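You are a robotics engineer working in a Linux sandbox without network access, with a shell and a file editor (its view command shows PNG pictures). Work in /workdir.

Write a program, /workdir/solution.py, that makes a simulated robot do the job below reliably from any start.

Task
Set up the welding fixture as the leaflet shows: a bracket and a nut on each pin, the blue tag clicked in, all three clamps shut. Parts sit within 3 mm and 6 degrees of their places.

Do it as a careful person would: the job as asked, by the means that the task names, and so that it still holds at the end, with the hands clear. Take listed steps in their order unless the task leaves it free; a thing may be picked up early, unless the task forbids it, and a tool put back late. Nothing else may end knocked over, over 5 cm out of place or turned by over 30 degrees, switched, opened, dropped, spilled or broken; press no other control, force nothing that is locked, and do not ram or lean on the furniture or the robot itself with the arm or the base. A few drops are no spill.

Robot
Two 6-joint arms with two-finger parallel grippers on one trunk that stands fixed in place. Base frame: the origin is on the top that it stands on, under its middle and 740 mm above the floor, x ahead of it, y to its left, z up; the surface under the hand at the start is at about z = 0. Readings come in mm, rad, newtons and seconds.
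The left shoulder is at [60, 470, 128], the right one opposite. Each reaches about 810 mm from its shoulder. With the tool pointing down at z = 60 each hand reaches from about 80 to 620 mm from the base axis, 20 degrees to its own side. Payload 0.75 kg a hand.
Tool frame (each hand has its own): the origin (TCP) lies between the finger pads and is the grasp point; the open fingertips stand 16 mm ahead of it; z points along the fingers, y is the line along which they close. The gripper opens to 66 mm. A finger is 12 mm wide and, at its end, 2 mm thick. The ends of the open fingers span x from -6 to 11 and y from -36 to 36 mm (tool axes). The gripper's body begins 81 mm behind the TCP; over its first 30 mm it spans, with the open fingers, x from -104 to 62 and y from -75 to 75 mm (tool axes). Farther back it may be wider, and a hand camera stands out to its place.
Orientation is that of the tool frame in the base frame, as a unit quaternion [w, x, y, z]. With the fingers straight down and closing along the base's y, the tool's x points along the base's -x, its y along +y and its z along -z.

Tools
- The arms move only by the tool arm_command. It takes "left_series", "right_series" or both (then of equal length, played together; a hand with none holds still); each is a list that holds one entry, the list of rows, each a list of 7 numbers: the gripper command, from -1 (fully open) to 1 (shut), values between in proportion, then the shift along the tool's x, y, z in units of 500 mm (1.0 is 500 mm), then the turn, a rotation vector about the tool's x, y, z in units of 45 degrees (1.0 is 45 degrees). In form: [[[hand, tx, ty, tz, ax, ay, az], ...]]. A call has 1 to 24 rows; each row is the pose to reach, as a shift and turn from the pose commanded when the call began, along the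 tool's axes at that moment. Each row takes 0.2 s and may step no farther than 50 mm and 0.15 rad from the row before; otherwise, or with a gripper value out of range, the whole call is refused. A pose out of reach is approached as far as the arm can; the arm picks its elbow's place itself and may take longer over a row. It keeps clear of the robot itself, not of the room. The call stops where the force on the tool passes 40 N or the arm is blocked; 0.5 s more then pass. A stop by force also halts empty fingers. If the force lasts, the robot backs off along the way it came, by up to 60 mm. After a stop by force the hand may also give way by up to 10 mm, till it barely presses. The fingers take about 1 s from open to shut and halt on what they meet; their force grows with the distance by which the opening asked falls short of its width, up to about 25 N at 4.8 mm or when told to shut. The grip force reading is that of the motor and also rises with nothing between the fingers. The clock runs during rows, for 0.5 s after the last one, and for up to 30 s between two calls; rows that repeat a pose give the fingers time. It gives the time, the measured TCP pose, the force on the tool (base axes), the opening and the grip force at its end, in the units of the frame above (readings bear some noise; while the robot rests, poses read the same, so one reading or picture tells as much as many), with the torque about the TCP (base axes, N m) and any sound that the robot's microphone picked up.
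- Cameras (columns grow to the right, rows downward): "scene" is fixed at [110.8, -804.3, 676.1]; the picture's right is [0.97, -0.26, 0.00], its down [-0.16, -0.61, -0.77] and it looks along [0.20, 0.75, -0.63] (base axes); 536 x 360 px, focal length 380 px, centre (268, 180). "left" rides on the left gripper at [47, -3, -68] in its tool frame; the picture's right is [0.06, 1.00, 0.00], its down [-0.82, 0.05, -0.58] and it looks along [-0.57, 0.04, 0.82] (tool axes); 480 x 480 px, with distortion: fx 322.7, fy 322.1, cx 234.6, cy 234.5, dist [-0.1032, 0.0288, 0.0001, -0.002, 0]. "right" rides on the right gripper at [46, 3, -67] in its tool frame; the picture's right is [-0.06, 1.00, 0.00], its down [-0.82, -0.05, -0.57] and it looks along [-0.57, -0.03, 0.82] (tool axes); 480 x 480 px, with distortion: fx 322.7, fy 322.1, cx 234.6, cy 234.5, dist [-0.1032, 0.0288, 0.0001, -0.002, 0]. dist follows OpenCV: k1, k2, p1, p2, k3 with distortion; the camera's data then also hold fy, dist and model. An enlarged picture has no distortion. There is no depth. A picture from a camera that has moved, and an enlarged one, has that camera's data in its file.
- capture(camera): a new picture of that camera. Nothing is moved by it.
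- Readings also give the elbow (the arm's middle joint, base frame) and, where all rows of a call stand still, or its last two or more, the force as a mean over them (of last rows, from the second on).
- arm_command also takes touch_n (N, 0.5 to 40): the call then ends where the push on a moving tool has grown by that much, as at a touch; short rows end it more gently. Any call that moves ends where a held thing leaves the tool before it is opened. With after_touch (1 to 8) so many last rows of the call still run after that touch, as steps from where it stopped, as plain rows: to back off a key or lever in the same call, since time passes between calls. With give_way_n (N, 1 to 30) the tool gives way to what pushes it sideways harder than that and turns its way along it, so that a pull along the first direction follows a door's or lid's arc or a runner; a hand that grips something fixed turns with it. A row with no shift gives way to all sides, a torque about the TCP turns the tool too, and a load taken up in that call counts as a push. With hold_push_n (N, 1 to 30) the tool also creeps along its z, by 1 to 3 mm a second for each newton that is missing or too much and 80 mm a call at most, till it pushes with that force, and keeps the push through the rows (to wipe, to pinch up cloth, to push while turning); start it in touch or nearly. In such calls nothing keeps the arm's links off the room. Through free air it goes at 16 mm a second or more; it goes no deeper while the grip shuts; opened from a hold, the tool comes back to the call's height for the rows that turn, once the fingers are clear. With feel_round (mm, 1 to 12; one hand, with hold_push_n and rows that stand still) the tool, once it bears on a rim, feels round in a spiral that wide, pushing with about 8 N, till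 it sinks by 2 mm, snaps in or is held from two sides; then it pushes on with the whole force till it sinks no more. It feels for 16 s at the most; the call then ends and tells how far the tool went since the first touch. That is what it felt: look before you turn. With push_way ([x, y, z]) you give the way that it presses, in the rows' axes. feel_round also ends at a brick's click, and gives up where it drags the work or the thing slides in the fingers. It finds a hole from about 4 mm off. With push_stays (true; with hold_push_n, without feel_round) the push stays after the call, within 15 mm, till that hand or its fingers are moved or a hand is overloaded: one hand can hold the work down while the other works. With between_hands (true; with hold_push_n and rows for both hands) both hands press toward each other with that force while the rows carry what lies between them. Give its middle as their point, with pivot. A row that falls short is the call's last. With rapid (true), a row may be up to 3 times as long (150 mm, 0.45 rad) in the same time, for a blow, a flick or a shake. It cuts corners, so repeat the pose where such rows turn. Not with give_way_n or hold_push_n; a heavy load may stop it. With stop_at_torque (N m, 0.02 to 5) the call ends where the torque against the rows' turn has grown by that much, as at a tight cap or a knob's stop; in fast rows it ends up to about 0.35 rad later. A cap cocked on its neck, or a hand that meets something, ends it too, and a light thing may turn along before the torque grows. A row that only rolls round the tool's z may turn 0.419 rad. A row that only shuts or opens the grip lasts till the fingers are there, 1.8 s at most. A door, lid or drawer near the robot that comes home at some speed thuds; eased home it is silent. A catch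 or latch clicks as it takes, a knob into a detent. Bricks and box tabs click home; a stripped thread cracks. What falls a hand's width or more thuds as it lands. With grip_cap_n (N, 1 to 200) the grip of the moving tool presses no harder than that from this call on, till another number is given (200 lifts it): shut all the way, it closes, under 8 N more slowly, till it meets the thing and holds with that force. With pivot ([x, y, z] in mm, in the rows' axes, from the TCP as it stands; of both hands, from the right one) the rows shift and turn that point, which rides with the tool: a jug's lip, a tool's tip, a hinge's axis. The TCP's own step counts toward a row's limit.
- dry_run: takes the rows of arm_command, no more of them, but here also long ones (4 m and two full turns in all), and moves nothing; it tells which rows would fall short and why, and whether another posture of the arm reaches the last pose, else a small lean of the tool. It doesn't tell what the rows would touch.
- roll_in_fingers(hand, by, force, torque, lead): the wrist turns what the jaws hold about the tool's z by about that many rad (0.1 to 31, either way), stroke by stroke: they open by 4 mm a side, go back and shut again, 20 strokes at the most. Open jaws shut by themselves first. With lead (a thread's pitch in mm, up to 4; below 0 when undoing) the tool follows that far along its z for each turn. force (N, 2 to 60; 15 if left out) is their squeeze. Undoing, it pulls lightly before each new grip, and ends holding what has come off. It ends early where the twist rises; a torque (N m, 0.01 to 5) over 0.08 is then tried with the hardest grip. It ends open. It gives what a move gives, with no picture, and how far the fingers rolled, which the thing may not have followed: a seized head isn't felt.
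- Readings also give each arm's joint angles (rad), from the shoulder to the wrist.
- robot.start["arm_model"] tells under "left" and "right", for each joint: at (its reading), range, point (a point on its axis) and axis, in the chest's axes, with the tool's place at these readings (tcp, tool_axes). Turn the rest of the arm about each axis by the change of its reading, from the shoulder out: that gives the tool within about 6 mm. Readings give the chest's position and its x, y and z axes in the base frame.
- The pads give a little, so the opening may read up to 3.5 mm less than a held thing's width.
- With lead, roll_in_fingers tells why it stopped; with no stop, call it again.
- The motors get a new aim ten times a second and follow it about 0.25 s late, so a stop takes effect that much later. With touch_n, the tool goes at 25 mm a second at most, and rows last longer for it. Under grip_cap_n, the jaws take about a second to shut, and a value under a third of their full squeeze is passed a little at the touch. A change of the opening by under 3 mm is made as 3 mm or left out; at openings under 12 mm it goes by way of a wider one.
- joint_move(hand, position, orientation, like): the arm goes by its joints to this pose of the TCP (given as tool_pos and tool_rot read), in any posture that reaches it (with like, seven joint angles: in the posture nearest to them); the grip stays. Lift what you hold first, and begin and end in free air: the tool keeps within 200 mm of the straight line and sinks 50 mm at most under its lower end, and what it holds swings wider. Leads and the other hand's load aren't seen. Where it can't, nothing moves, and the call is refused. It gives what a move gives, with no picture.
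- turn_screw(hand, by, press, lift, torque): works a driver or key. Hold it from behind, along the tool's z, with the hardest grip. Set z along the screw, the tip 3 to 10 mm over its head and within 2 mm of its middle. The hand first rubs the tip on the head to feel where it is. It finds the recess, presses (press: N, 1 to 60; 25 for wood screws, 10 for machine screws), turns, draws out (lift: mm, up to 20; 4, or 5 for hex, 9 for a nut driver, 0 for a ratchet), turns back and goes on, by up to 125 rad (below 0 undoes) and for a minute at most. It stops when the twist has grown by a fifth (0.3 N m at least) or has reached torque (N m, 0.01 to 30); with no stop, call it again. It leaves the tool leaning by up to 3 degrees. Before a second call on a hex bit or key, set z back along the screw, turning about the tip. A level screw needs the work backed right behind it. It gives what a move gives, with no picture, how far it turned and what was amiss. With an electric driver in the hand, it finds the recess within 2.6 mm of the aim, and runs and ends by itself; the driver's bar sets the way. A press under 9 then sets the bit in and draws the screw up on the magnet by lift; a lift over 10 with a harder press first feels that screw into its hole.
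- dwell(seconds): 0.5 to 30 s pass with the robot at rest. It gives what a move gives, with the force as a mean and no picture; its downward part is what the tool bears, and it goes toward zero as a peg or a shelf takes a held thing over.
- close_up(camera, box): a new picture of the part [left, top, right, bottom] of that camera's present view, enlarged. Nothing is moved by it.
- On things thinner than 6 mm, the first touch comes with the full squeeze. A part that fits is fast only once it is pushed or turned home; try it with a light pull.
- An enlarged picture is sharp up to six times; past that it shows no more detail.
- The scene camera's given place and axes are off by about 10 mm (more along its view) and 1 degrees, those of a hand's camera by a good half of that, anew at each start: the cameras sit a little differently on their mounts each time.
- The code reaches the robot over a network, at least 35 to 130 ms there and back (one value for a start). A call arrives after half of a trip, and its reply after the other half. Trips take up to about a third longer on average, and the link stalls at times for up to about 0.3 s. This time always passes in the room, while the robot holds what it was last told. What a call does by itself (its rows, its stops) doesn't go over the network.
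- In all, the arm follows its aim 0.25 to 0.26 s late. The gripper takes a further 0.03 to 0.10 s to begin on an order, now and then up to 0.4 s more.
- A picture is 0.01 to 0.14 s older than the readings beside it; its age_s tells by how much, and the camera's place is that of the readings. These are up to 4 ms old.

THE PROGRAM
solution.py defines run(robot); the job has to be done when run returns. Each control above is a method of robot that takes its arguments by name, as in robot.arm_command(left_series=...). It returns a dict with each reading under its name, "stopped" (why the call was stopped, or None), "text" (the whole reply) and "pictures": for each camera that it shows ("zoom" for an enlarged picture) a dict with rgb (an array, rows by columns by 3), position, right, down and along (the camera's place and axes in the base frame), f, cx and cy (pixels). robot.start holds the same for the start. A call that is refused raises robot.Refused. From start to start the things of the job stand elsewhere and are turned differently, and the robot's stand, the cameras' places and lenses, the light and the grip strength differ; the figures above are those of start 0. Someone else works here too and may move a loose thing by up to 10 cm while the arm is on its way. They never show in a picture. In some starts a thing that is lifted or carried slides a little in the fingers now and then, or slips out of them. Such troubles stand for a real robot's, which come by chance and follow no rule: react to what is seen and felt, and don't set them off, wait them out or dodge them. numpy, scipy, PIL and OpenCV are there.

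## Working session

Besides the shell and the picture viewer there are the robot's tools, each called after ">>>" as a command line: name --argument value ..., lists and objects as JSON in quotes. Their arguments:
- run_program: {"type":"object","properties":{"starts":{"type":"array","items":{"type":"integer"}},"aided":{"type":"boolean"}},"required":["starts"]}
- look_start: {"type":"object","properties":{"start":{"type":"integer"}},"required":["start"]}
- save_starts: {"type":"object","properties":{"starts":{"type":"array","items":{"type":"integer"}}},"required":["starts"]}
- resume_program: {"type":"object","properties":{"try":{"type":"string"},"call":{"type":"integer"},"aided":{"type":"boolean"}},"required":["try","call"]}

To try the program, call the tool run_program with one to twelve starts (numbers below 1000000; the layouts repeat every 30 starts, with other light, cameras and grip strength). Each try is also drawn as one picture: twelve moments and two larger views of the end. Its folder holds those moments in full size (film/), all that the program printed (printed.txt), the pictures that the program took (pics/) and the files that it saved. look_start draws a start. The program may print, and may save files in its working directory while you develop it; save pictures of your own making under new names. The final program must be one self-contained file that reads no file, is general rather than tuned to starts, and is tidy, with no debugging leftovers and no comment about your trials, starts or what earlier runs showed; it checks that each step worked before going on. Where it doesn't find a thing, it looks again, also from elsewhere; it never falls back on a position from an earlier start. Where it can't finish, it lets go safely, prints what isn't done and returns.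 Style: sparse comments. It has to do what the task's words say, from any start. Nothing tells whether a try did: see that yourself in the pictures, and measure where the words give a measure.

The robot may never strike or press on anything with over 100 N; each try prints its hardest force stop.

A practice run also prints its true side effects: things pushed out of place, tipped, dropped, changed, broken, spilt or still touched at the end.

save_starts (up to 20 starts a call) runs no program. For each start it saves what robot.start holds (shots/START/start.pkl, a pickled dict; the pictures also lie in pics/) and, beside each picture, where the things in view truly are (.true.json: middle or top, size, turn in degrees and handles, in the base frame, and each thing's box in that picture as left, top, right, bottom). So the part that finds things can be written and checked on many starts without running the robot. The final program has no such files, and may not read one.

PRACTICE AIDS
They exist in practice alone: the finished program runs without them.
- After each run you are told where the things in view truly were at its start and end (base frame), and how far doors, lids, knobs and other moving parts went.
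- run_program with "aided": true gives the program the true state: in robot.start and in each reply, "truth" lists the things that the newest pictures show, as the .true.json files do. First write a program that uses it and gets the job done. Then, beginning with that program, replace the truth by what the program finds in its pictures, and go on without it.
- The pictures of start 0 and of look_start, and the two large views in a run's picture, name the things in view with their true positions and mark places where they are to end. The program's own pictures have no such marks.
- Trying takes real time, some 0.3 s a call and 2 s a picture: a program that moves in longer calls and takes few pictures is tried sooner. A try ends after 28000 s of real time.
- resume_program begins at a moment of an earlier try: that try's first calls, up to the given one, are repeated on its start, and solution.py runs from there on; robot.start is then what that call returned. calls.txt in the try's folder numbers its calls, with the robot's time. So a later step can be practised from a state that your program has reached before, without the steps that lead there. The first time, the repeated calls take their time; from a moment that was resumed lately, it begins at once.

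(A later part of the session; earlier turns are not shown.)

>>> run_program --starts '[17,18,19,20,21,22,23,24,25,26,27,28]'

```text
start 17: the program ran to its end; ended at 1169 s after 721 calls; force stops 1, the hardest at 40 N; side effects: none; picture: runs/042_start17/film.png
truly, at the start (base frame, mm): copper electrode middle [360.0, -465.0, 15.0], turned 110.0 degrees; black locating pin middle [149.0, -214.0, 31.0], turned -86.0 degrees; white rest block middle [488.0, -266.0, 21.0], turned 75.0 degrees; bracket blank middle [251.0, 346.0, 17.0], turned -90.0 degrees; weld nut middle [146.0, -178.0, 24.0], turned -86.0 degrees; copper electrode middle [445.0, -363.0, 15.0], turned 122.0 degrees; black locating pin middle [208.0, -210.0, 31.0], turned -86.0 degrees; white rest block middle [390.0, -238.0, 21.0], turned 59.0 degrees; bracket blank middle [77.0, 193.0, 17.0], turned -79.0 degrees; weld nut middle [206.0, -174.0, 24.0], turned -86.0 degrees; copper electrode middle [223.0, -424.0, 15.0], turned 58.0 degrees; black locating pin middle [268.0, -206.0, 31.0], turned -86.0 degrees; white rest block middle [270.0, -302.0, 21.0], turned 15.0 degrees; bracket blank middle [359.0, 390.0, 17.0], turned 110.0 degrees; weld nut middle [266.0, -170.0, 24.0], turned -86.0 degrees; blue data tag middle [279.0, -388.0, 13.0], turned 27.0 degrees
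truly, at the end (base frame, mm): black locating pin middle [296.0, -50.0, 35.0], turned -108.0 degrees; white rest block middle [370.0, 51.0, 29.0], turned -90.0 degrees; bracket blank middle [311.0, 51.0, 55.0], turned 179.0 degrees; weld nut middle [296.0, -49.0, 45.0], turned -90.0 degrees; white rest block middle [371.0, 150.0, 29.0], turned 90.0 degrees; bracket blank middle [310.0, -50.0, 55.0], turned -180.0 degrees; weld nut middle [296.0, 51.0, 45.0], turned -30.0 degrees; black locating pin middle [296.0, 151.0, 35.0], turned 45.0 degrees; white rest block middle [370.0, -49.0, 29.0], turned -90.0 degrees; bracket blank middle [310.0, 151.0, 55.0], turned 180.0 degrees; weld nut middle [296.0, 150.0, 45.0], turned -90.0 degrees; blue data tag middle [233.0, 0.0, 21.0], turned 87.0 degrees; middle red clamp middle [414.0, 50.0, 93.0], turned to -0.0 degrees (shut 0.0, open 90.0); left red clamp middle [414.0, 150.0, 93.0], turned to -0.0 degrees (shut 0.0, open 90.0); right red clamp middle [414.0, -50.0, 93.0], turned to -0.0 degrees (shut 0.0, open 90.0); leaflet middle [583.0, 140.0, 133.0], turned -77.0 degrees
truly, parts that move: middle red clamp turns from 0 (shut) to 90 (open) degrees: -0 at the start, -0 to -0 on the way, -0 at the end; left red clamp turns from 0 (shut) to 90 (open) degrees: -0 at the start, -0 to -0 on the way, -0 at the end; right red clamp turns from 0 (shut) to 90 (open) degrees: -0 at the start, -0 to -0 on the way, -0 at the end
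721 The fixture is set up.

start 18: the program ran to its end; ended at 1159 s after 676 calls; force stops 0; side effects: none; picture: runs/042_start18/film.png
truly, at the start (base frame, mm): copper electrode middle [170.0, -169.0, 15.0], turned 2.0 degrees; black locating pin middle [268.0, -207.0, 31.0], turned -94.0 degrees; white rest block middle [50.0, -212.0, 21.0], turned -19.0 degrees; bracket blank middle [65.0, 153.0, 17.0], turned -115.0 degrees; weld nut middle [270.0, -171.0, 24.0], turned -94.0 degrees; copper electrode middle [456.0, -213.0, 15.0], turned 150.0 degrees; black locating pin middle [328.0, -212.0, 31.0], turned -94.0 degrees; white rest block middle [374.0, -427.0, 21.0], turned -85.0 degrees; bracket blank middle [342.0, 359.0, 17.0], turned -97.0 degrees; weld nut middle [330.0, -176.0, 24.0], turned -94.0 degrees; copper electrode middle [478.0, -15.0, 15.0], turned -7.0 degrees; black locating pin middle [387.0, -216.0, 31.0], turned -94.0 degrees; white rest block middle [406.0, -356.0, 21.0], turned 180.0 degrees; bracket blank middle [464.0, 340.0, 17.0], turned 92.0 degrees; weld nut middle [390.0, -180.0, 24.0], turned -94.0 degrees; middle red clamp middle [454.0, 50.0, 79.0], turned to 90.0 degrees (shut 0.0, open 90.0)
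truly, at the end (base frame, mm): black locating pin middle [295.0, 150.0, 35.0], turned -105.0 degrees; white rest block middle [370.0, 151.0, 29.0], turned -90.0 degrees; bracket blank middle [310.0, -48.0, 55.0], turned 179.0 degrees; weld nut middle [296.0, 149.0, 45.0], turned -89.0 degrees; white rest block middle [370.0, -50.0, 29.0], turned 90.0 degrees; bracket blank middle [310.0, 50.0, 55.0], turned 179.0 degrees; black locating pin middle [295.0, -49.0, 35.0], turned -75.0 degrees; white rest block middle [370.0, 50.0, 29.0], turned 90.0 degrees; bracket blank middle [310.0, 150.0, 55.0], turned -179.0 degrees; weld nut middle [295.0, -48.0, 45.0], turned -90.0 degrees; blue data tag middle [233.0, 0.0, 21.0], turned 91.0 degrees; middle red clamp middle [414.0, 50.0, 93.0], turned to -0.0 degrees (shut 0.0, open 90.0); left red clamp middle [414.0, 150.0, 93.0], turned to -0.0 degrees (shut 0.0, open 90.0); right red clamp middle [414.0, -50.0, 93.0], turned to 0.0 degrees (shut 0.0, open 90.0); leaflet middle [653.0, 39.0, 133.0], turned -88.0 degrees; pin and nut holder middle [328.0, -195.0, 13.0], turned -94.0 degrees
truly, parts that move: middle red clamp turns from 0 (shut) to 90 (open) degrees: 90 at the start, -0 to 90 on the way, -0 at the end; right red clamp turns from 0 (shut) to 90 (open) degrees: 90 at the start, -0 to 90 on the way, 0 at the end; left red clamp turns from 0 (shut) to 90 (open) degrees: 90 at the start, -0 to 90 on the way, -0 at the end
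676 The fixture is set up.

start 19: the program ran to its end; ended at 615 s after 340 calls; force stops 0; side effects: none; picture: runs/042_start19/film.png
truly, at the start (base frame, mm): copper electrode middle [229.0, -319.0, 15.0], turned 162.0 degrees; black locating pin middle [250.0, -250.0, 31.0], turned -76.0 degrees; white rest block middle [-26.0, -111.0, 21.0], turned 175.0 degrees; bracket blank middle [140.0, 280.0, 17.0], turned 33.0 degrees; weld nut middle [241.0, -216.0, 24.0], turned -76.0 degrees; copper electrode middle [434.0, -111.0, 15.0], turned -125.0 degrees; black locating pin middle [308.0, -236.0, 31.0], turned -76.0 degrees; white rest block middle [407.0, -330.0, 21.0], turned -27.0 degrees; bracket blank middle [299.0, 312.0, 17.0], turned -87.0 degrees; weld nut middle [300.0, -201.0, 24.0], turned -76.0 degrees; copper electrode middle [529.0, -192.0, 15.0], turned -176.0 degrees; black locating pin middle [367.0, -221.0, 31.0], turned -76.0 degrees; white rest block middle [118.0, -327.0, 21.0], turned 124.0 degrees; bracket blank middle [388.0, 382.0, 17.0], turned -91.0 degrees; weld nut middle [358.0, -186.0, 24.0], turned -76.0 degrees; blue data tag middle [100.0, -93.0, 13.0], turned -166.0 degrees
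truly, at the end (base frame, mm): copper electrode middle [245.0, -49.0, 23.0], turned -167.0 degrees; black locating pin middle [245.0, -49.0, 35.0], turned -44.0 degrees; white rest block middle [-26.0, -111.0, 21.0], turned 175.0 degrees; bracket blank middle [140.0, 280.0, 17.0], turned 33.0 degrees; weld nut middle [241.0, -217.0, 24.0], turned -76.0 degrees; copper electrode middle [245.0, 151.0, 23.0], turned -93.0 degrees; bracket blank middle [299.0, 312.0, 17.0], turned -87.0 degrees; weld nut middle [299.0, -202.0, 24.0], turned -76.0 degrees; copper electrode middle [246.0, 50.0, 23.0], turned 169.0 degrees; white rest block middle [118.0, -327.0, 21.0], turned 124.0 degrees; bracket blank middle [388.0, 382.0, 17.0], turned -91.0 degrees; blue data tag middle [183.0, 0.0, 21.0], turned 179.0 degrees; left red clamp middle [404.0, 150.0, 79.0], turned to 90.0 degrees (shut 0.0, open 90.0)
truly, parts that move: left red clamp turns from 0 (shut) to 90 (open) degrees: 90 at the start, 90 to 90 on the way, 90 at the end
320 trouble: a pose is out of reach
324 trouble: a pose is out of reach
326 trouble: a pose is out of reach
328 trouble: a pose is out of reach
330 trouble: a pose is out of reach
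332 trouble: a pose is out of reach
334 trouble: a pose is out of reach
336 trouble: a pose is out of reach
338 trouble: a pose is out of reach
338 Giving up: a pose is out of reach
340 trouble: a pose is out of reach
340 Not done: 3 x block into its place, 3 x bracket into its place, 3 x nut into its place, 3 x clamp shut

start 20: the program ran to its end; ended at 625 s after 523 calls; force stops 0; side effects: none; picture: runs/042_start20/film.png
truly, at the start (base frame, mm): copper electrode middle [85.0, -286.0, 15.0], turned -123.0 degrees; black locating pin middle [251.0, -251.0, 31.0], turned -88.0 degrees; white rest block middle [284.0, -360.0, 21.0], turned 151.0 degrees; bracket blank middle [110.0, 184.0, 17.0], turned 81.0 degrees; weld nut middle [250.0, -215.0, 24.0], turned -88.0 degrees; copper electrode middle [74.0, -105.0, 15.0], turned 61.0 degrees; black locating pin middle [311.0, -248.0, 31.0], turned -88.0 degrees; white rest block middle [514.0, -276.0, 21.0], turned 7.0 degrees; bracket blank middle [329.0, 344.0, 17.0], turned 93.0 degrees; weld nut middle [310.0, -212.0, 24.0], turned -88.0 degrees; copper electrode middle [474.0, -493.0, 15.0], turned -151.0 degrees; black locating pin middle [371.0, -246.0, 31.0], turned -88.0 degrees; white rest block middle [524.0, -389.0, 21.0], turned -164.0 degrees; bracket blank middle [586.0, 353.0, 17.0], turned 104.0 degrees; weld nut middle [370.0, -210.0, 24.0], turned -88.0 degrees; blue data tag middle [466.0, -204.0, 13.0], turned -36.0 degrees
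truly, at the end (base frame, mm): copper electrode middle [295.0, -1.0, 23.0], turned -151.0 degrees; black locating pin middle [251.0, -251.0, 31.0], turned -88.0 degrees; white rest block middle [284.0, -360.0, 21.0], turned 151.0 degrees; bracket blank middle [110.0, 184.0, 17.0], turned 81.0 degrees; weld nut middle [249.0, -215.0, 24.0], turned -88.0 degrees; copper electrode middle [295.0, 100.0, 23.0], turned -15.0 degrees; black locating pin middle [129.0, -221.0, 6.0], turned 166.0 degrees; white rest block middle [514.0, -276.0, 21.0], turned 7.0 degrees; bracket blank middle [329.0, 344.0, 17.0], turned 93.0 degrees; weld nut middle [309.0, -213.0, 24.0], turned -88.0 degrees; copper electrode middle [295.0, -100.0, 23.0], turned -91.0 degrees; white rest block middle [524.0, -389.0, 21.0], turned -164.0 degrees; bracket blank middle [586.0, 353.0, 17.0], turned 104.0 degrees; weld nut middle [369.0, -211.0, 24.0], turned -88.0 degrees; blue data tag middle [233.0, -50.0, 21.0], turned 10.0 degrees; pin and nut holder middle [310.0, -231.0, 13.0], turned -88.0 degrees
truly, parts that move: middle red clamp turns from 0 (shut) to 90 (open) degrees: 90 at the start, 90 to 90 on the way, 90 at the end; right red clamp turns from 0 (shut) to 90 (open) degrees: 90 at the start, 90 to 90 on the way, 90 at the end; left red clamp turns from 0 (shut) to 90 (open) degrees: 90 at the start, 90 to 90 on the way, 90 at the end
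490 trouble: the pin has slid too far in the fingers
497 trouble: there is no place to set the pin down
501 trouble: there is no place to set the pin down
505 trouble: there is no place to set the pin down
517 trouble: no hand can bring the pin to its place
518 trouble: no hand can bring the pin to its place
519 trouble: no hand can bring the pin to its place
520 trouble: no hand can bring the pin to its place
521 trouble: no hand can bring the pin to its place
521 Giving up: no hand can bring the pin to its place
523 Not done: 2 x pin into its place, 3 x block into its place, 3 x bracket into its place, 3 x nut into its place, 3 x clamp shut

start 21: the program ran to its end; ended at 1344 s after 803 calls; force stops 0; side effects: none; picture: runs/042_start21/film.png
truly, at the start (base frame, mm): copper electrode middle [407.0, -254.0, 15.0], turned -99.0 degrees; black locating pin middle [212.0, -319.0, 31.0], turned -79.0 degrees; white rest block middle [340.0, -488.0, 21.0], turned 141.0 degrees; bracket blank middle [51.0, 316.0, 17.0], turned 44.0 degrees; copper electrode middle [325.0, -393.0, 15.0], turned 46.0 degrees; white rest block middle [59.0, -230.0, 21.0], turned -80.0 degrees; bracket blank middle [228.0, 239.0, 17.0], turned -102.0 degrees; copper electrode middle [194.0, -393.0, 15.0], turned 82.0 degrees; white rest block middle [424.0, -350.0, 21.0], turned 44.0 degrees; bracket blank middle [453.0, 249.0, 17.0], turned 118.0 degrees; pin and nut holder middle [267.0, -289.0, 13.0], turned -79.0 degrees; right red clamp middle [404.0, -150.0, 79.0], turned to 90.0 degrees (shut 0.0, open 90.0); leaflet middle [597.0, -104.0, 133.0], turned -89.0 degrees; middle red clamp middle [404.0, -50.0, 79.0], turned to 90.0 degrees (shut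 0.0, open 90.0); left red clamp middle [404.0, 50.0, 79.0], turned to 90.0 degrees (shut 0.0, open 90.0)
truly, at the end (base frame, mm): black locating pin middle [246.0, -149.0, 35.0], turned -58.0 degrees; white rest block middle [320.0, -151.0, 29.0], turned -90.0 degrees; bracket blank middle [259.0, 51.0, 55.0], turned 179.0 degrees; weld nut middle [245.0, -148.0, 45.0], turned -90.0 degrees; white rest block middle [320.0, 51.0, 29.0], turned 90.0 degrees; bracket blank middle [260.0, -149.0, 55.0], turned 179.0 degrees; white rest block middle [320.0, -50.0, 29.0], turned -90.0 degrees; bracket blank middle [260.0, -50.0, 55.0], turned 180.0 degrees; blue data tag middle [183.0, -100.0, 21.0], turned -164.0 degrees; middle red clamp middle [364.0, -50.0, 93.0], turned to 0.0 degrees (shut 0.0, open 90.0); left red clamp middle [364.0, 50.0, 93.0], turned to -0.0 degrees (shut 0.0, open 90.0); right red clamp middle [364.0, -150.0, 93.0], turned to -0.0 degrees (shut 0.0, open 90.0); pin and nut holder middle [265.0, -292.0, 13.0], turned -79.0 degrees; leaflet middle [597.0, -104.0, 133.0], turned -89.0 degrees
truly, parts that move: right red clamp turns from 0 (shut) to 90 (open) degrees: 90 at the start, -0 to 90 on the way, -0 at the end; middle red clamp turns from 0 (shut) to 90 (open) degrees: 90 at the start, -0 to 90 on the way, 0 at the end; left red clamp turns from 0 (shut) to 90 (open) degrees: 90 at the start, -0 to 90 on the way, -0 at the end
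478 trouble: the bracket is not where it was
539 trouble: the bracket has slid too far in the fingers
543 trouble: there is no place to set the bracket down
546 trouble: there is no place to set the bracket down
549 trouble: there is no place to set the bracket down
803 The fixture is set up.

start 22: the program ran to its end; ended at 1284 s after 724 calls; force stops 1, the hardest at 40 N; side effects: none; picture: runs/042_start22/film.png
truly, at the start (base frame, mm): copper electrode middle [125.0, -86.0, 15.0], turned 136.0 degrees; black locating pin middle [225.0, -239.0, 31.0], turned -119.0 degrees; white rest block middle [600.0, -300.0, 21.0], turned -24.0 degrees; bracket blank middle [160.0, 235.0, 17.0], turned -2.0 degrees; weld nut middle [243.0, -207.0, 24.0], turned -119.0 degrees; copper electrode middle [288.0, -462.0, 15.0], turned -106.0 degrees; black locating pin middle [278.0, -268.0, 31.0], turned -119.0 degrees; white rest block middle [154.0, -259.0, 21.0], turned 95.0 degrees; bracket blank middle [379.0, 360.0, 17.0], turned -173.0 degrees; weld nut middle [295.0, -237.0, 24.0], turned -119.0 degrees; copper electrode middle [494.0, -273.0, 15.0], turned -8.0 degrees; black locating pin middle [330.0, -298.0, 31.0], turned -119.0 degrees; white rest block middle [366.0, -461.0, 21.0], turned -60.0 degrees; bracket blank middle [474.0, 206.0, 17.0], turned -67.0 degrees; weld nut middle [348.0, -266.0, 24.0], turned -119.0 degrees; blue data tag middle [522.0, -13.0, 13.0], turned 117.0 degrees
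truly, at the end (base frame, mm): white rest block middle [370.0, 0.0, 29.0], turned 90.0 degrees; bracket blank middle [309.0, 1.0, 55.0], turned 179.0 degrees; weld nut middle [294.0, 100.0, 45.0], turned 151.0 degrees; white rest block middle [370.0, 100.0, 29.0], turned -90.0 degrees; bracket blank middle [309.0, 99.0, 55.0], turned -180.0 degrees; weld nut middle [295.0, 1.0, 45.0], turned -90.0 degrees; black locating pin middle [295.0, -99.0, 35.0], turned -90.0 degrees; white rest block middle [370.0, -100.0, 29.0], turned -90.0 degrees; bracket blank middle [309.0, -99.0, 55.0], turned 178.0 degrees; weld nut middle [294.0, -98.0, 45.0], turned -90.0 degrees; blue data tag middle [233.0, -50.0, 21.0], turned 92.0 degrees; middle red clamp middle [414.0, 0.0, 93.0], turned to 0.0 degrees (shut 0.0, open 90.0); left red clamp middle [414.0, 100.0, 93.0], turned to 0.0 degrees (shut 0.0, open 90.0); right red clamp middle [414.0, -100.0, 93.0], turned to -0.0 degrees (shut 0.0, open 90.0); pin and nut holder middle [285.0, -254.0, 13.0], turned -120.0 degrees; leaflet middle [662.0, -7.0, 133.0], turned -88.0 degrees
truly, parts that move: middle red clamp turns from 0 (shut) to 90 (open) degrees: 0 at the start, 0 to 0 on the way, 0 at the end; left red clamp turns from 0 (shut) to 90 (open) degrees: 0 at the start, 0 to 0 on the way, 0 at the end; right red clamp turns from 0 (shut) to 90 (open) degrees: -0 at the start, -0 to -0 on the way, -0 at the end
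146 trouble: the tag is not where it was
156 trouble: the tag is not where it was
171 trouble: the tag is not where it was
724 The fixture is set up.

start 23: the program ran to its end; ended at 669 s after 315 calls; force stops 0; side effects: none; picture: runs/042_start23/film.png
truly, at the start (base frame, mm): copper electrode middle [172.0, -385.0, 15.0], turned -90.0 degrees; white rest block middle [42.0, -326.0, 21.0], turned -139.0 degrees; bracket blank middle [194.0, 298.0, 17.0], turned 115.0 degrees; copper electrode middle [370.0, -88.0, 15.0], turned 102.0 degrees; black locating pin middle [299.0, -259.0, 31.0], turned -80.0 degrees; white rest block middle [230.0, -526.0, 21.0], turned 85.0 degrees; bracket blank middle [0.0, 186.0, 17.0], turned -139.0 degrees; copper electrode middle [-23.0, -111.0, 15.0], turned 37.0 degrees; white rest block middle [276.0, -338.0, 21.0], turned 10.0 degrees; bracket blank middle [439.0, 355.0, 17.0], turned 44.0 degrees; blue data tag middle [377.0, -359.0, 13.0], turned 71.0 degrees; pin and nut holder middle [296.0, -241.0, 13.0], turned -80.0 degrees; right red clamp middle [354.0, -100.0, 79.0], turned to 90.0 degrees (shut 0.0, open 90.0); left red clamp middle [354.0, 100.0, 79.0], turned to 90.0 degrees (shut 0.0, open 90.0); leaflet middle [525.0, -86.0, 133.0], turned -87.0 degrees
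truly, at the end (base frame, mm): copper electrode middle [195.0, -101.0, 23.0], turned -46.0 degrees; black locating pin middle [240.0, -269.0, 31.0], turned -80.0 degrees; white rest block middle [42.0, -326.0, 21.0], turned -139.0 degrees; bracket blank middle [194.0, 298.0, 17.0], turned 115.0 degrees; weld nut middle [234.0, -234.0, 24.0], turned -80.0 degrees; copper electrode middle [370.0, -88.0, 15.0], turned 102.0 degrees; black locating pin middle [299.0, -259.0, 31.0], turned -80.0 degrees; white rest block middle [230.0, -526.0, 21.0], turned 85.0 degrees; bracket blank middle [0.0, 186.0, 17.0], turned -139.0 degrees; weld nut middle [293.0, -224.0, 24.0], turned -80.0 degrees; copper electrode middle [-23.0, -111.0, 15.0], turned 37.0 degrees; black locating pin middle [358.0, -249.0, 31.0], turned -80.0 degrees; white rest block middle [276.0, -338.0, 21.0], turned 10.0 degrees; bracket blank middle [439.0, 355.0, 17.0], turned 44.0 degrees; weld nut middle [352.0, -213.0, 24.0], turned -80.0 degrees; blue data tag middle [133.0, -50.0, 21.0], turned 131.0 degrees
truly, parts that move: right red clamp turns from 0 (shut) to 90 (open) degrees: 90 at the start, 90 to 90 on the way, 90 at the end; left red clamp turns from 0 (shut) to 90 (open) degrees: 90 at the start, 90 to 90 on the way, 90 at the end; middle red clamp turns from 0 (shut) to 90 (open) degrees: 90 at the start, 90 to 90 on the way, 90 at the end
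228 trouble: a pose is out of reach
302 trouble: no hand can bring the electrode to its place
304 trouble: no hand can bring the electrode to its place
306 trouble: no hand can bring the electrode to its place
308 trouble: no hand can bring the electrode to its place
309 trouble: no hand can bring the electrode to its place
310 trouble: no hand can bring the electrode to its place
311 trouble: no hand can bring the electrode to its place
312 trouble: no hand can bring the electrode to its place
313 trouble: no hand can bring the electrode to its place
313 Giving up: no hand can bring the electrode to its place
315 Not done: 2 x electrode into its place, 3 x pin into its place, 3 x block into its place, 3 x bracket into its place, 3 x nut into its place, 3 x clamp shut

start 24: the program ran to its end; ended at 1097 s after 705 calls; force stops 0; side effects: none; picture: runs/042_start24/film.png
truly, at the start (base frame, mm): copper electrode middle [397.0, -200.0, 15.0], turned 53.0 degrees; white rest block middle [35.0, -255.0, 21.0], turned -67.0 degrees; bracket blank middle [79.0, 263.0, 17.0], turned -73.0 degrees; copper electrode middle [475.0, -283.0, 15.0], turned 56.0 degrees; black locating pin middle [250.0, -185.0, 31.0], turned -91.0 degrees; white rest block middle [436.0, -119.0, 21.0], turned -87.0 degrees; bracket blank middle [303.0, 322.0, 17.0], turned -106.0 degrees; weld nut middle [251.0, -149.0, 24.0], turned -91.0 degrees; copper electrode middle [324.0, -245.0, 15.0], turned 67.0 degrees; black locating pin middle [310.0, -186.0, 31.0], turned -91.0 degrees; white rest block middle [393.0, -348.0, 21.0], turned 21.0 degrees; bracket blank middle [553.0, 347.0, 17.0], turned -38.0 degrees; weld nut middle [311.0, -150.0, 24.0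], turned -91.0 degrees; blue data tag middle [291.0, -352.0, 13.0], turned -143.0 degrees; pin and nut holder middle [250.0, -167.0, 13.0], turned -91.0 degrees; left red clamp middle [404.0, 150.0, 79.0], turned to 90.0 degrees (shut 0.0, open 90.0)
truly, at the end (base frame, mm): black locating pin middle [245.0, 150.0, 35.0], turned -124.0 degrees; white rest block middle [320.0, 51.0, 29.0], turned 90.0 degrees; bracket blank middle [259.0, -49.0, 55.0], turned 178.0 degrees; weld nut middle [244.0, 149.0, 45.0], turned -150.0 degrees; black locating pin middle [246.0, 51.0, 35.0], turned -162.0 degrees; white rest block middle [320.0, 151.0, 29.0], turned -90.0 degrees; bracket blank middle [260.0, 51.0, 55.0], turned 179.0 degrees; weld nut middle [246.0, 51.0, 45.0], turned -90.0 degrees; black locating pin middle [245.0, -49.0, 35.0], turned -77.0 degrees; white rest block middle [320.0, -50.0, 29.0], turned -90.0 degrees; bracket blank middle [259.0, 151.0, 55.0], turned 180.0 degrees; weld nut middle [245.0, -48.0, 45.0], turned -30.0 degrees; blue data tag middle [183.0, 0.0, 21.0], turned -97.0 degrees; middle red clamp middle [364.0, 50.0, 93.0], turned to -0.0 degrees (shut 0.0, open 90.0); left red clamp middle [364.0, 150.0, 93.0], turned to 0.0 degrees (shut 0.0, open 90.0); right red clamp middle [364.0, -50.0, 93.0], turned to -0.0 degrees (shut 0.0, open 90.0)
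truly, parts that move: left red clamp turns from 0 (shut) to 90 (open) degrees: 90 at the start, -0 to 90 on the way, 0 at the end; right red clamp turns from 0 (shut) to 90 (open) degrees: 90 at the start, -0 to 90 on the way, -0 at the end; middle red clamp turns from 0 (shut) to 90 (open) degrees: 90 at the start, -0 to 90 on the way, -0 at the end
327 trouble: the block is not where it was
705 The fixture is set up.

start 25: the program ran to its end; ended at 1179 s after 860 calls; force stops 0; side effects: none; picture: runs/042_start25/film.png
truly, at the start (base frame, mm): copper electrode middle [568.0, -353.0, 15.0], turned 52.0 degrees; black locating pin middle [272.0, -246.0, 31.0], turned -92.0 degrees; white rest block middle [239.0, -478.0, 21.0], turned 92.0 degrees; bracket blank middle [165.0, 329.0, 17.0], turned 0.0 degrees; weld nut middle [273.0, -210.0, 24.0], turned -92.0 degrees; copper electrode middle [488.0, -209.0, 15.0], turned -111.0 degrees; black locating pin middle [332.0, -248.0, 31.0], turned -92.0 degrees; white rest block middle [179.0, -381.0, 21.0], turned 102.0 degrees; bracket blank middle [386.0, 312.0, 17.0], turned -85.0 degrees; weld nut middle [333.0, -212.0, 24.0], turned -92.0 degrees; copper electrode middle [448.0, -326.0, 15.0], turned 154.0 degrees; black locating pin middle [392.0, -250.0, 31.0], turned -92.0 degrees; white rest block middle [325.0, -488.0, 21.0], turned 45.0 degrees; bracket blank middle [529.0, 320.0, 17.0], turned 52.0 degrees; weld nut middle [393.0, -214.0, 24.0], turned -92.0 degrees; blue data tag middle [178.0, -299.0, 13.0], turned 24.0 degrees
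truly, at the end (base frame, mm): black locating pin middle [295.0, 101.0, 35.0], turned -75.0 degrees; white rest block middle [370.0, 0.0, 29.0], turned 90.0 degrees; bracket blank middle [310.0, 1.0, 55.0], turned 180.0 degrees; weld nut middle [295.0, 102.0, 45.0], turned -90.0 degrees; black locating pin middle [295.0, 1.0, 35.0], turned -75.0 degrees; white rest block middle [369.0, 101.0, 29.0], turned -90.0 degrees; bracket blank middle [309.0, -100.0, 55.0], turned 179.0 degrees; weld nut middle [295.0, 1.0, 45.0], turned -90.0 degrees; black locating pin middle [295.0, -99.0, 35.0], turned -59.0 degrees; white rest block middle [370.0, -100.0, 29.0], turned -90.0 degrees; bracket blank middle [309.0, 101.0, 55.0], turned 180.0 degrees; weld nut middle [294.0, -100.0, 45.0], turned -90.0 degrees; blue data tag middle [233.0, -50.0, 21.0], turned 40.0 degrees; middle red clamp middle [414.0, 0.0, 93.0], turned to -0.0 degrees (shut 0.0, open 90.0); left red clamp middle [414.0, 100.0, 93.0], turned to -0.0 degrees (shut 0.0, open 90.0); right red clamp middle [414.0, -100.0, 93.0], turned to -0.0 degrees (shut 0.0, open 90.0)
truly, parts that move: middle red clamp turns from 0 (shut) to 90 (open) degrees: 90 at the start, -0 to 90 on the way, -0 at the end; right red clamp turns from 0 (shut) to 90 (open) degrees: 90 at the start, -0 to 90 on the way, -0 at the end; left red clamp turns from 0 (shut) to 90 (open) degrees: 90 at the start, -0 to 90 on the way, -0 at the end
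860 The fixture is set up.

start 26: the program ran to its end; ended at 1232 s after 904 calls; force stops 0; side effects: none; picture: runs/042_start26/film.png
truly, at the start (base frame, mm): copper electrode middle [225.0, -311.0, 15.0], turned -14.0 degrees; black locating pin middle [160.0, -240.0, 31.0], turned -70.0 degrees; white rest block middle [283.0, -327.0, 21.0], turned -69.0 degrees; bracket blank middle [152.0, 291.0, 17.0], turned -46.0 degrees; weld nut middle [148.0, -206.0, 24.0], turned -70.0 degrees; copper electrode middle [219.0, -385.0, 15.0], turned 31.0 degrees; black locating pin middle [217.0, -219.0, 31.0], turned -70.0 degrees; white rest block middle [495.0, -189.0, 21.0], turned 65.0 degrees; bracket blank middle [361.0, 371.0, 17.0], turned -95.0 degrees; weld nut middle [204.0, -185.0, 24.0], turned -70.0 degrees; copper electrode middle [153.0, -342.0, 15.0], turned 11.0 degrees; black locating pin middle [273.0, -198.0, 31.0], turned -70.0 degrees; white rest block middle [442.0, -274.0, 21.0], turned -169.0 degrees; bracket blank middle [491.0, 217.0, 17.0], turned -97.0 degrees; weld nut middle [261.0, -165.0, 24.0], turned -70.0 degrees; blue data tag middle [405.0, -188.0, 13.0], turned 1.0 degrees
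truly, at the end (base frame, mm): black locating pin middle [295.0, -49.0, 35.0], turned -76.0 degrees; white rest block middle [370.0, -50.0, 29.0], turned 90.0 degrees; bracket blank middle [310.0, 50.0, 55.0], turned -179.0 degrees; weld nut middle [295.0, -49.0, 45.0], turned -90.0 degrees; black locating pin middle [296.0, 50.0, 35.0], turned -61.0 degrees; white rest block middle [371.0, 150.0, 29.0], turned 90.0 degrees; bracket blank middle [309.0, 150.0, 55.0], turned 180.0 degrees; weld nut middle [294.0, 50.0, 45.0], turned 151.0 degrees; black locating pin middle [295.0, 150.0, 35.0], turned 178.0 degrees; white rest block middle [370.0, 50.0, 29.0], turned 90.0 degrees; bracket blank middle [309.0, -50.0, 55.0], turned 179.0 degrees; weld nut middle [295.0, 149.0, 45.0], turned -90.0 degrees; blue data tag middle [233.0, 0.0, 21.0], turned 31.0 degrees; middle red clamp middle [414.0, 50.0, 93.0], turned to 0.0 degrees (shut 0.0, open 90.0); left red clamp middle [414.0, 150.0, 93.0], turned to -0.0 degrees (shut 0.0, open 90.0); right red clamp middle [414.0, -50.0, 93.0], turned to -0.0 degrees (shut 0.0, open 90.0)
truly, parts that move: middle red clamp turns from 0 (shut) to 90 (open) degrees: 0 at the start, 0 to 0 on the way, 0 at the end; left red clamp turns from 0 (shut) to 90 (open) degrees: -0 at the start, -0 to -0 on the way, -0 at the end; right red clamp turns from 0 (shut) to 90 (open) degrees: -0 at the start, -0 to -0 on the way, -0 at the end
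627 trouble: the bracket is not where it was
904 The fixture is set up.

start 27: the program ran to its end; ended at 547 s after 282 calls; force stops 0; side effects: none; picture: runs/042_start27/film.png
truly, at the start (base frame, mm): copper electrode middle [497.0, -169.0, 15.0], turned -23.0 degrees; black locating pin middle [210.0, -275.0, 31.0], turned -106.0 degrees; white rest block middle [450.0, -333.0, 21.0], turned -4.0 degrees; bracket blank middle [107.0, 247.0, 17.0], turned 123.0 degrees; copper electrode middle [126.0, -161.0, 15.0], turned 119.0 degrees; white rest block middle [219.0, -522.0, 21.0], turned -106.0 degrees; bracket blank middle [332.0, 325.0, 17.0], turned -65.0 degrees; copper electrode middle [59.0, -260.0, 15.0], turned -59.0 degrees; white rest block middle [403.0, -467.0, 21.0], turned 47.0 degrees; bracket blank middle [510.0, 292.0, 17.0], turned 166.0 degrees; blue data tag middle [504.0, 84.0, 13.0], turned -132.0 degrees; pin and nut holder middle [273.0, -274.0, 13.0], turned -106.0 degrees; right red clamp middle [454.0, -100.0, 79.0], turned to 90.0 degrees (shut 0.0, open 90.0); middle red clamp middle [454.0, 0.0, 79.0], turned to 90.0 degrees (shut 0.0, open 90.0); left red clamp middle [454.0, 100.0, 79.0], turned to 90.0 degrees (shut 0.0, open 90.0); leaflet middle [643.0, 11.0, 133.0], turned -91.0 degrees
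truly, at the end (base frame, mm): copper electrode middle [497.0, -169.0, 15.0], turned -23.0 degrees; black locating pin middle [210.0, -275.0, 31.0], turned -106.0 degrees; white rest block middle [450.0, -333.0, 21.0], turned -4.0 degrees; bracket blank middle [107.0, 247.0, 17.0], turned 123.0 degrees; copper electrode middle [126.0, -161.0, 15.0], turned 119.0 degrees; black locating pin middle [268.0, -291.0, 31.0], turned -106.0 degrees; white rest block middle [219.0, -522.0, 21.0], turned -106.0 degrees; bracket blank middle [332.0, 325.0, 17.0], turned -65.0 degrees; weld nut middle [278.0, -257.0, 24.0], turned -106.0 degrees; copper electrode middle [59.0, -260.0, 15.0], turned -59.0 degrees; black locating pin middle [326.0, -308.0, 31.0], turned -106.0 degrees; white rest block middle [403.0, -467.0, 21.0], turned 47.0 degrees; bracket blank middle [510.0, 292.0, 17.0], turned 166.0 degrees; weld nut middle [335.0, -273.0, 24.0], turned -106.0 degrees; blue data tag middle [504.0, 84.0, 13.0], turned -132.0 degrees; pin and nut holder middle [273.0, -274.0, 13.0], turned -106.0 degrees
truly, parts that move: right red clamp turns from 0 (shut) to 90 (open) degrees: 90 at the start, 90 to 90 on the way, 90 at the end; middle red clamp turns from 0 (shut) to 90 (open) degrees: 90 at the start, 90 to 90 on the way, 90 at the end; left red clamp turns from 0 (shut) to 90 (open) degrees: 90 at the start, 90 to 90 on the way, 90 at the end
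120 trouble: the tag is not where it was
139 trouble: the tag is not where it was
160 trouble: the tag is not where it was
180 trouble: the tag is not where it was
199 trouble: the tag is not where it was
220 trouble: the tag is not where it was
239 trouble: the tag is not where it was
258 trouble: the tag is not where it was
278 trouble: the tag is not where it was
278 Giving up: the tag is not where it was
282 Not done: 1 x tag into its place, 3 x electrode into its place, 3 x pin into its place, 3 x block into its place, 3 x bracket into its place, 3 x nut into its place, 3 x clamp shut

start 28: the program ran to its end; ended at 1156 s after 784 calls; force stops 0; side effects: none; picture: runs/042_start28/film.png
truly, at the start (base frame, mm): copper electrode middle [499.0, -195.0, 15.0], turned -14.0 degrees; white rest block middle [369.0, -272.0, 21.0], turned 96.0 degrees; bracket blank middle [319.0, 373.0, 17.0], turned -123.0 degrees; copper electrode middle [99.0, 11.0, 15.0], turned -70.0 degrees; white rest block middle [441.0, -120.0, 21.0], turned 12.0 degrees; bracket blank middle [90.0, 262.0, 17.0], turned 86.0 degrees; copper electrode middle [369.0, -141.0, 15.0], turned -88.0 degrees; black locating pin middle [298.0, -142.0, 31.0], turned -88.0 degrees; white rest block middle [164.0, -344.0, 21.0], turned -67.0 degrees; bracket blank middle [592.0, 351.0, 17.0], turned 12.0 degrees; weld nut middle [297.0, -106.0, 24.0], turned -88.0 degrees; blue data tag middle [435.0, -220.0, 13.0], turned -51.0 degrees; middle red clamp middle [454.0, 100.0, 79.0], turned to 90.0 degrees (shut 0.0, open 90.0); right red clamp middle [454.0, 0.0, 79.0], turned to 90.0 degrees (shut 0.0, open 90.0); left red clamp middle [454.0, 200.0, 79.0],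 turned to 90.0 degrees (shut 0.0, open 90.0); pin and nut holder middle [238.0, -125.0, 13.0], turned -88.0 degrees
truly, at the end (base frame, mm): black locating pin middle [294.0, 1.0, 35.0], turned -108.0 degrees; white rest block middle [370.0, 101.0, 29.0], turned -90.0 degrees; bracket blank middle [310.0, 201.0, 55.0], turned 180.0 degrees; weld nut middle [295.0, 1.0, 45.0], turned -90.0 degrees; black locating pin middle [295.0, 101.0, 35.0], turned -91.0 degrees; white rest block middle [370.0, 200.0, 29.0], turned 90.0 degrees; bracket blank middle [308.0, 0.0, 55.0], turned 179.0 degrees; weld nut middle [295.0, 101.0, 45.0], turned -150.0 degrees; black locating pin middle [295.0, 200.0, 35.0], turned -92.0 degrees; white rest block middle [370.0, 0.0, 29.0], turned 90.0 degrees; bracket blank middle [310.0, 102.0, 55.0], turned 179.0 degrees; weld nut middle [295.0, 200.0, 45.0], turned -149.0 degrees; blue data tag middle [233.0, 50.0, 21.0], turned -6.0 degrees; left red clamp middle [414.0, 200.0, 93.0], turned to -0.0 degrees (shut 0.0, open 90.0); middle red clamp middle [414.0, 100.0, 93.0], turned to -0.0 degrees (shut 0.0, open 90.0); right red clamp middle [414.0, 0.0, 93.0], turned to -0.0 degrees (shut 0.0, open 90.0)
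truly, parts that move: middle red clamp turns from 0 (shut) to 90 (open) degrees: 90 at the start, -0 to 90 on the way, -0 at the end; right red clamp turns from 0 (shut) to 90 (open) degrees: 90 at the start, -0 to 90 on the way, -0 at the end; left red clamp turns from 0 (shut) to 90 (open) degrees: 90 at the start, -0 to 90 on the way, -0 at the end
784 The fixture is set up.
```

```bash
cd /workdir/runs; for s in 19 20 23; do echo == $s; grep -v ckpt 042_start$s/trace.txt | grep -n trouble | head -1; n=$(grep -v ckpt 042_start$s/trace.txt | grep -n trouble | head -1 | cut -d: -f1); grep -v ckpt 042_start$s/trace.txt | sed -n "$((n-16)),$((n+12))p" | cut -c1-150; done
```

```text
== 19
121:320 trouble: a pose is out of reach
295 #53 take holder r [-0.1 0.0 -0.1 0.0 -0.0 -0.2] 100 0.79 1.00 x1.5
297 #54 take pin r [0.1 0.1 0.8 -0.0 0.0 0.0] 129 0.97 0.93 x4.8
300 #55 take pin r [-0.1 -0.4 0.5 -0.0 0.0 0.0] 126 0.96 0.93 x4.6
301   land [0.6 1.1 0.7] [0.6 0.9 4.6]
302   grip pin [1.2 -0.3 0.7 -0.1 -0.1 -0.2] 7.4
306 #56 load pin r [0.1 0.3 0.7 -0.2 -0.1 -0.0] 136 0.90 1.00 x2.8
306 #57 under electrode r [0.6 -0.5 0.0 -0.0 0.0 0.0] 148 0.91 0.77 x2.8
310 #58 load pin r [-0.5 -0.1 -0.6 -0.0 -0.1 -0.0] 136 0.93 1.00 x2.9
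310 #59 under electrode r [0.1 0.1 0.0 -0.0 0.0 -0.0] 143 0.94 0.79 x2.9
310   over [-1.5 -0.0 37.0]
311   press 5 [0.0 0.0] [-0.7 -0.3 -4.9] [-0.2 0.5 2.4]
312   press 12 [0.3 0.2] [-0.7 -1.1 -12.5] [0.1 0.8 3.1]
313   down [0.4 0.6 1.1] [-0.3 0.5 13.5]
318 #60 take pin r [0.5 0.2 0.6 0.0 0.0 0.0] 71 0.94 1.00 x4.8
318   proud 1.6135055003588625
318 move block right True 1.5 29
320 trouble: a pose is out of reach
323 move block right True 1.5 29
324 trouble: a pose is out of reach
325 move block right True 1.5 29
326 trouble: a pose is out of reach
327 move block right True 1.5 29
328 trouble: a pose is out of reach
329 move block right True 1.5 29
330 trouble: a pose is out of reach
331 move block right True 1.5 29
332 trouble: a pose is out of reach
333 move block right True 1.5 29
334 trouble: a pose is out of reach
== 20
108:490 trouble: the pin has slid too far in the fingers
466 #47 take holder r [-0.9 0.7 -0.0 -0.0 0.0 -0.4] 93 0.97 1.00 x1.0
468 #48 take pin r [0.3 -0.1 0.9 -0.0 0.0 -0.0] 131 0.95 1.00 x4.8
471 #49 take pin r [-0.2 0.2 0.5 0.0 0.0 0.0] 129 0.95 0.98 x4.1
472   land [-1.1 -0.6 0.6] [1.0 0.5 3.6]
473   grip pin [-1.2 -0.4 0.6 0.0 0.4 -0.3] 7.6
477 #50 load pin r [0.6 0.3 0.9 -0.3 -0.3 0.0] 126 0.87 1.00 x2.4
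477 #51 under electrode r [0.2 -0.3 0.0 0.0 0.0 0.0] 149 0.93 0.80 x2.4
480 #52 load pin r [-0.3 -0.1 0.1 0.0 -0.2 -0.0] 124 0.86 1.00 x2.6
480 #53 under electrode r [0.3 0.3 0.0 0.0 0.0 0.0] 111 0.96 0.69 x2.6
480   over [-3.0 -0.9 31.8]
481   press 5 [0.0 0.0] [-0.4 1.9 -0.3] [3.6 7.3 11.0]
483   press 5 [0.3 -1.0] [0.1 1.8 -0.8] [4.9 9.6 13.6]
485   press 5 [0.3 -1.9] [0.5 1.5 -1.3] [3.6 8.3 12.3]
487   press 5 [0.1 -2.7] [0.6 -1.5 -0.6] [2.3 5.0 11.2]
490 #54 load pin r [-8.6 0.2 3.0 0.1 13.2 0.1] 130 0.85 1.00 x2.6
490 #55 under electrode r [-1.0 -0.2 0.0 -0.0 -0.0 -0.0] 119 0.92 0.72 x2.6
490 trouble: the pin has slid too far in the fingers
497 #56 load pin r [0.1 0.3 2.4 0.1 0.6 0.0] 131 0.92 1.00 x2.7
497 trouble: there is no place to set the pin down
501 #57 load pin r [0.1 0.0 0.0 0.0 0.1 -0.0] 131 0.95 1.00 x2.6
501 trouble: there is no place to set the pin down
505 #58 load pin r [0.0 -0.0 0.1 -0.0 0.0 -0.0] 131 0.94 1.00 x2.6
505 trouble: there is no place to set the pin down
517 #59 search r []
517 trouble: no hand can bring the pin to its place
518 trouble: no hand can bring the pin to its place
519 trouble: no hand can bring the pin to its place
520 trouble: no hand can bring the pin to its place
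521 trouble: no hand can bring the pin to its place
== 23
33:228 trouble: a pose is out of reach
143 #13 under  r [0.1 0.6 -0.0 -0.0 -0.0 -0.0] 49 0.98 None x2.8
146 #14 load tag r [-0.3 -0.1 -0.2 0.0 0.2 0.0] 105 0.92 1.00 x3.1
146 #15 under  r [0.1 0.0 0.0 -0.0 -0.0 -0.0] 37 0.97 None x3.1
146   over [-0.9 -0.4 18.0]
147   press 5 [0.0 0.0] [-0.2 0.6 -0.7] [-1.4 -1.4 16.9]
149   press 5 [0.3 -0.3] [1.5 0.6 0.2] [-1.3 -3.1 10.2]
151   press 5 [-0.3 -0.6] [0.2 0.1 -4.6] [0.2 1.5 3.5]
152   down [0.2 0.3 0.9] [-0.3 0.5 15.8]
158 #16 take tag r [-0.4 0.1 1.0 -0.0 0.0 0.0] 72 0.96 1.00 x4.4
158   proud 1.358679632756875
162   press 4 [0.0 -0.2 -2.1] [-0.2 1.4 9.4] []
163   press 7 [0.1 0.1 -2.2] [-0.7 -0.9 16.1] []
164   press 10 [0.0 -0.2 -3.2] [-0.3 -1.0 20.3] ['heard: snap']
221 move electrode right True 0.98 17
224 #17 take electrode r [1.3 -0.5 1.1 -0.0 0.0 0.0] 153 1.00 0.99 x3.9
227 #18 take electrode r [-0.2 -0.2 0.0 0.0 0.0 -0.0] 170 0.98 0.97 x3.4
228 trouble: a pose is out of reach
279 move electrode right True 1.04 24
283 #19 take electrode r [0.5 -0.3 -0.0 0.0 -0.0 0.0] 159 0.96 0.98 x3.3
286 #20 take electrode r [0.1 0.1 0.3 -0.0 0.0 -0.0] 153 1.00 0.98 x3.4
287   land [-0.4 -0.7 0.2] [0.5 1.2 4.5]
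288   grip electrode [-0.7 0.4 -0.1 0.1 0.1 0.5] 29.4
292 #21 load electrode r [-0.5 0.3 -0.6 -0.0 0.1 -0.0] 153 0.97 0.97 x3.1
292 #22 under  r [0.0 0.0 0.0 0.0 0.0 0.0] 0 0.00 None x3.1
295 #23 load electrode r [-0.3 -0.1 -0.3 -0.0 0.2 -0.0] 154 0.97 0.99 x3.1
295 #24 under  r [0.0 0.0 0.0 0.0 0.0 0.0] 0 0.00 None x3.1
295   over [0.4 -0.3 17.3]
296   press 5 [0.0 0.0] [0.1 0.3 -5.0] [1.0 2.3 2.2]
297   down [0.1 0.5 0.6] [2.9 6.1 15.2]
```

```bash
cd /workdir/runs; grep -v ckpt 042_start27/trace.txt | head -32 | cut -c1-150; echo; grep -v ckpt 042_start22/trace.txt | sed -n 1,45p | cut -c1-150 | grep -v search
```

```text
103 #1 search l ['tag', 'electrode', 'block', 'bracket', 'holder']
103 #2 search r ['electrode', 'block', 'bracket']
106 #3 search l ['electrode', 'block']
110 #4 search r ['block']
113 #5 search r []
116 stock 0.4 0.83
116 move tag left False 1.44 17
120 #6 take tag l [-0.0 0.0 0.0 0.0 0.0 0.0] 0 0.00 0.00 x3.2
120 trouble: the tag is not where it was
127 #7 search l ['tag']
130 #8 search l ['tag']
133 #9 search l ['tag']
136 #10 search l []
136 move tag left False 1.49 17
139 #11 take tag l [0.0 0.0 0.0 0.0 0.0 0.0] 0 0.00 0.00 x3.3
139 trouble: the tag is not where it was
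148 #12 search l ['tag']
151 #13 search l ['tag']
154 #14 search l ['tag']
157 #15 search l []
157 move tag left False 1.49 17
160 #16 take tag l [0.0 0.0 0.0 0.0 0.0 0.0] 0 0.00 0.00 x3.2
160 trouble: the tag is not where it was
167 #17 search l ['tag']
171 #18 search l ['tag']
174 #19 search l ['tag']
177 #20 search l []
177 move tag left False 1.48 17
180 #21 take tag l [-0.0 0.0 0.0 0.0 0.0 0.0] 0 0.00 0.00 x3.3
180 trouble: the tag is not where it was
187 #22 search l ['tag']
190 #23 search l ['tag']

140 stock 0.42 0.83
140 move tag right True 1.5 29
143 #9 take tag r [0.2 0.2 0.3 -0.0 -0.0 -0.0] 103 1.00 0.97 x4.2
146 #10 take tag r [0.0 0.0 0.0 0.0 0.0 0.0] 50 0.00 0.00 x3.8
146 trouble: the tag is not where it was
153 move tag right False 3.44 27
156 #12 take tag r [0.6 7.5 -0.0 0.0 0.0 -0.0] 0 0.00 0.00 x3.2
156 trouble: the tag is not where it was
164 move tag right False 3.54 27
168 #14 take tag r [0.4 0.7 0.0 -0.0 0.0 -0.0] 13 1.00 1.00 x3.2
171 #15 take tag r [0.0 0.0 0.0 0.0 0.0 0.0] 0 0.00 0.00 x3.4
171 trouble: the tag is not where it was
179 move tag right False 3.57 27
183 #17 take tag r [-0.7 0.4 0.7 0.0 0.0 -0.0] 106 0.96 0.96 x4.0
186 #18 take tag r [0.2 -0.4 0.3 0.0 0.0 -0.0] 106 0.98 0.97 x3.6
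187   land [-0.5 0.8 0.3] [3.5 1.6 2.8]
188   grip tag [0.5 0.8 -0.2 -0.2 0.0 -0.2] 25.6
193 #19 load tag r [-3.7 -9.3 -4.1 -21.7 12.2 -6.1] 100 0.79 0.94 x3.2
195   over [0.4 -1.0 6.7]
196   down [-0.4 0.5 0.7] [0.8 2.6 7.9]
201 #20 take tag r [0.0 -0.3 0.6 0.1 0.0 -0.0] 107 0.97 0.97 x3.2
201   proud 0.7941776246097408
201 move tag left True 0.04 0
206 #21 take tag l [0.8 0.9 0.3 0.0 0.0 -0.0] 103 1.00 0.87 x3.0
209 #22 take tag l [-0.1 0.2 -0.2 0.0 0.0 -0.0] 104 0.98 0.63 x3.0
210   land [-0.4 -0.9 -0.2] [0.2 -1.1 3.7]
211   grip tag [0.7 0.6 -0.2 0.0 0.1 -0.1] 22.4
215 #23 load tag l [0.3 0.5 0.1 -0.0 0.1 0.0] 103 0.90 0.55 x2.4
215 #24 under  l [0.8 -0.4 0.0 0.0 0.0 0.0] 44 0.93 None x2.4
218 #25 load tag l [-0.2 -0.0 -0.3 -0.1 0.2 -0.0] 103 0.87 0.54 x2.6
218 #26 under  l [0.3 -0.6 0.0 0.0 0.0 -0.0] 28 0.82 None x2.6
218   over [0.2 1.2 14.4]
219   press 5 [0.0 0.0] [0.0 0.2 -4.9] [-0.5 -0.8 3.6]
220   down [-0.0 0.2 0.5] [2.0 -7.8 14.6]
```

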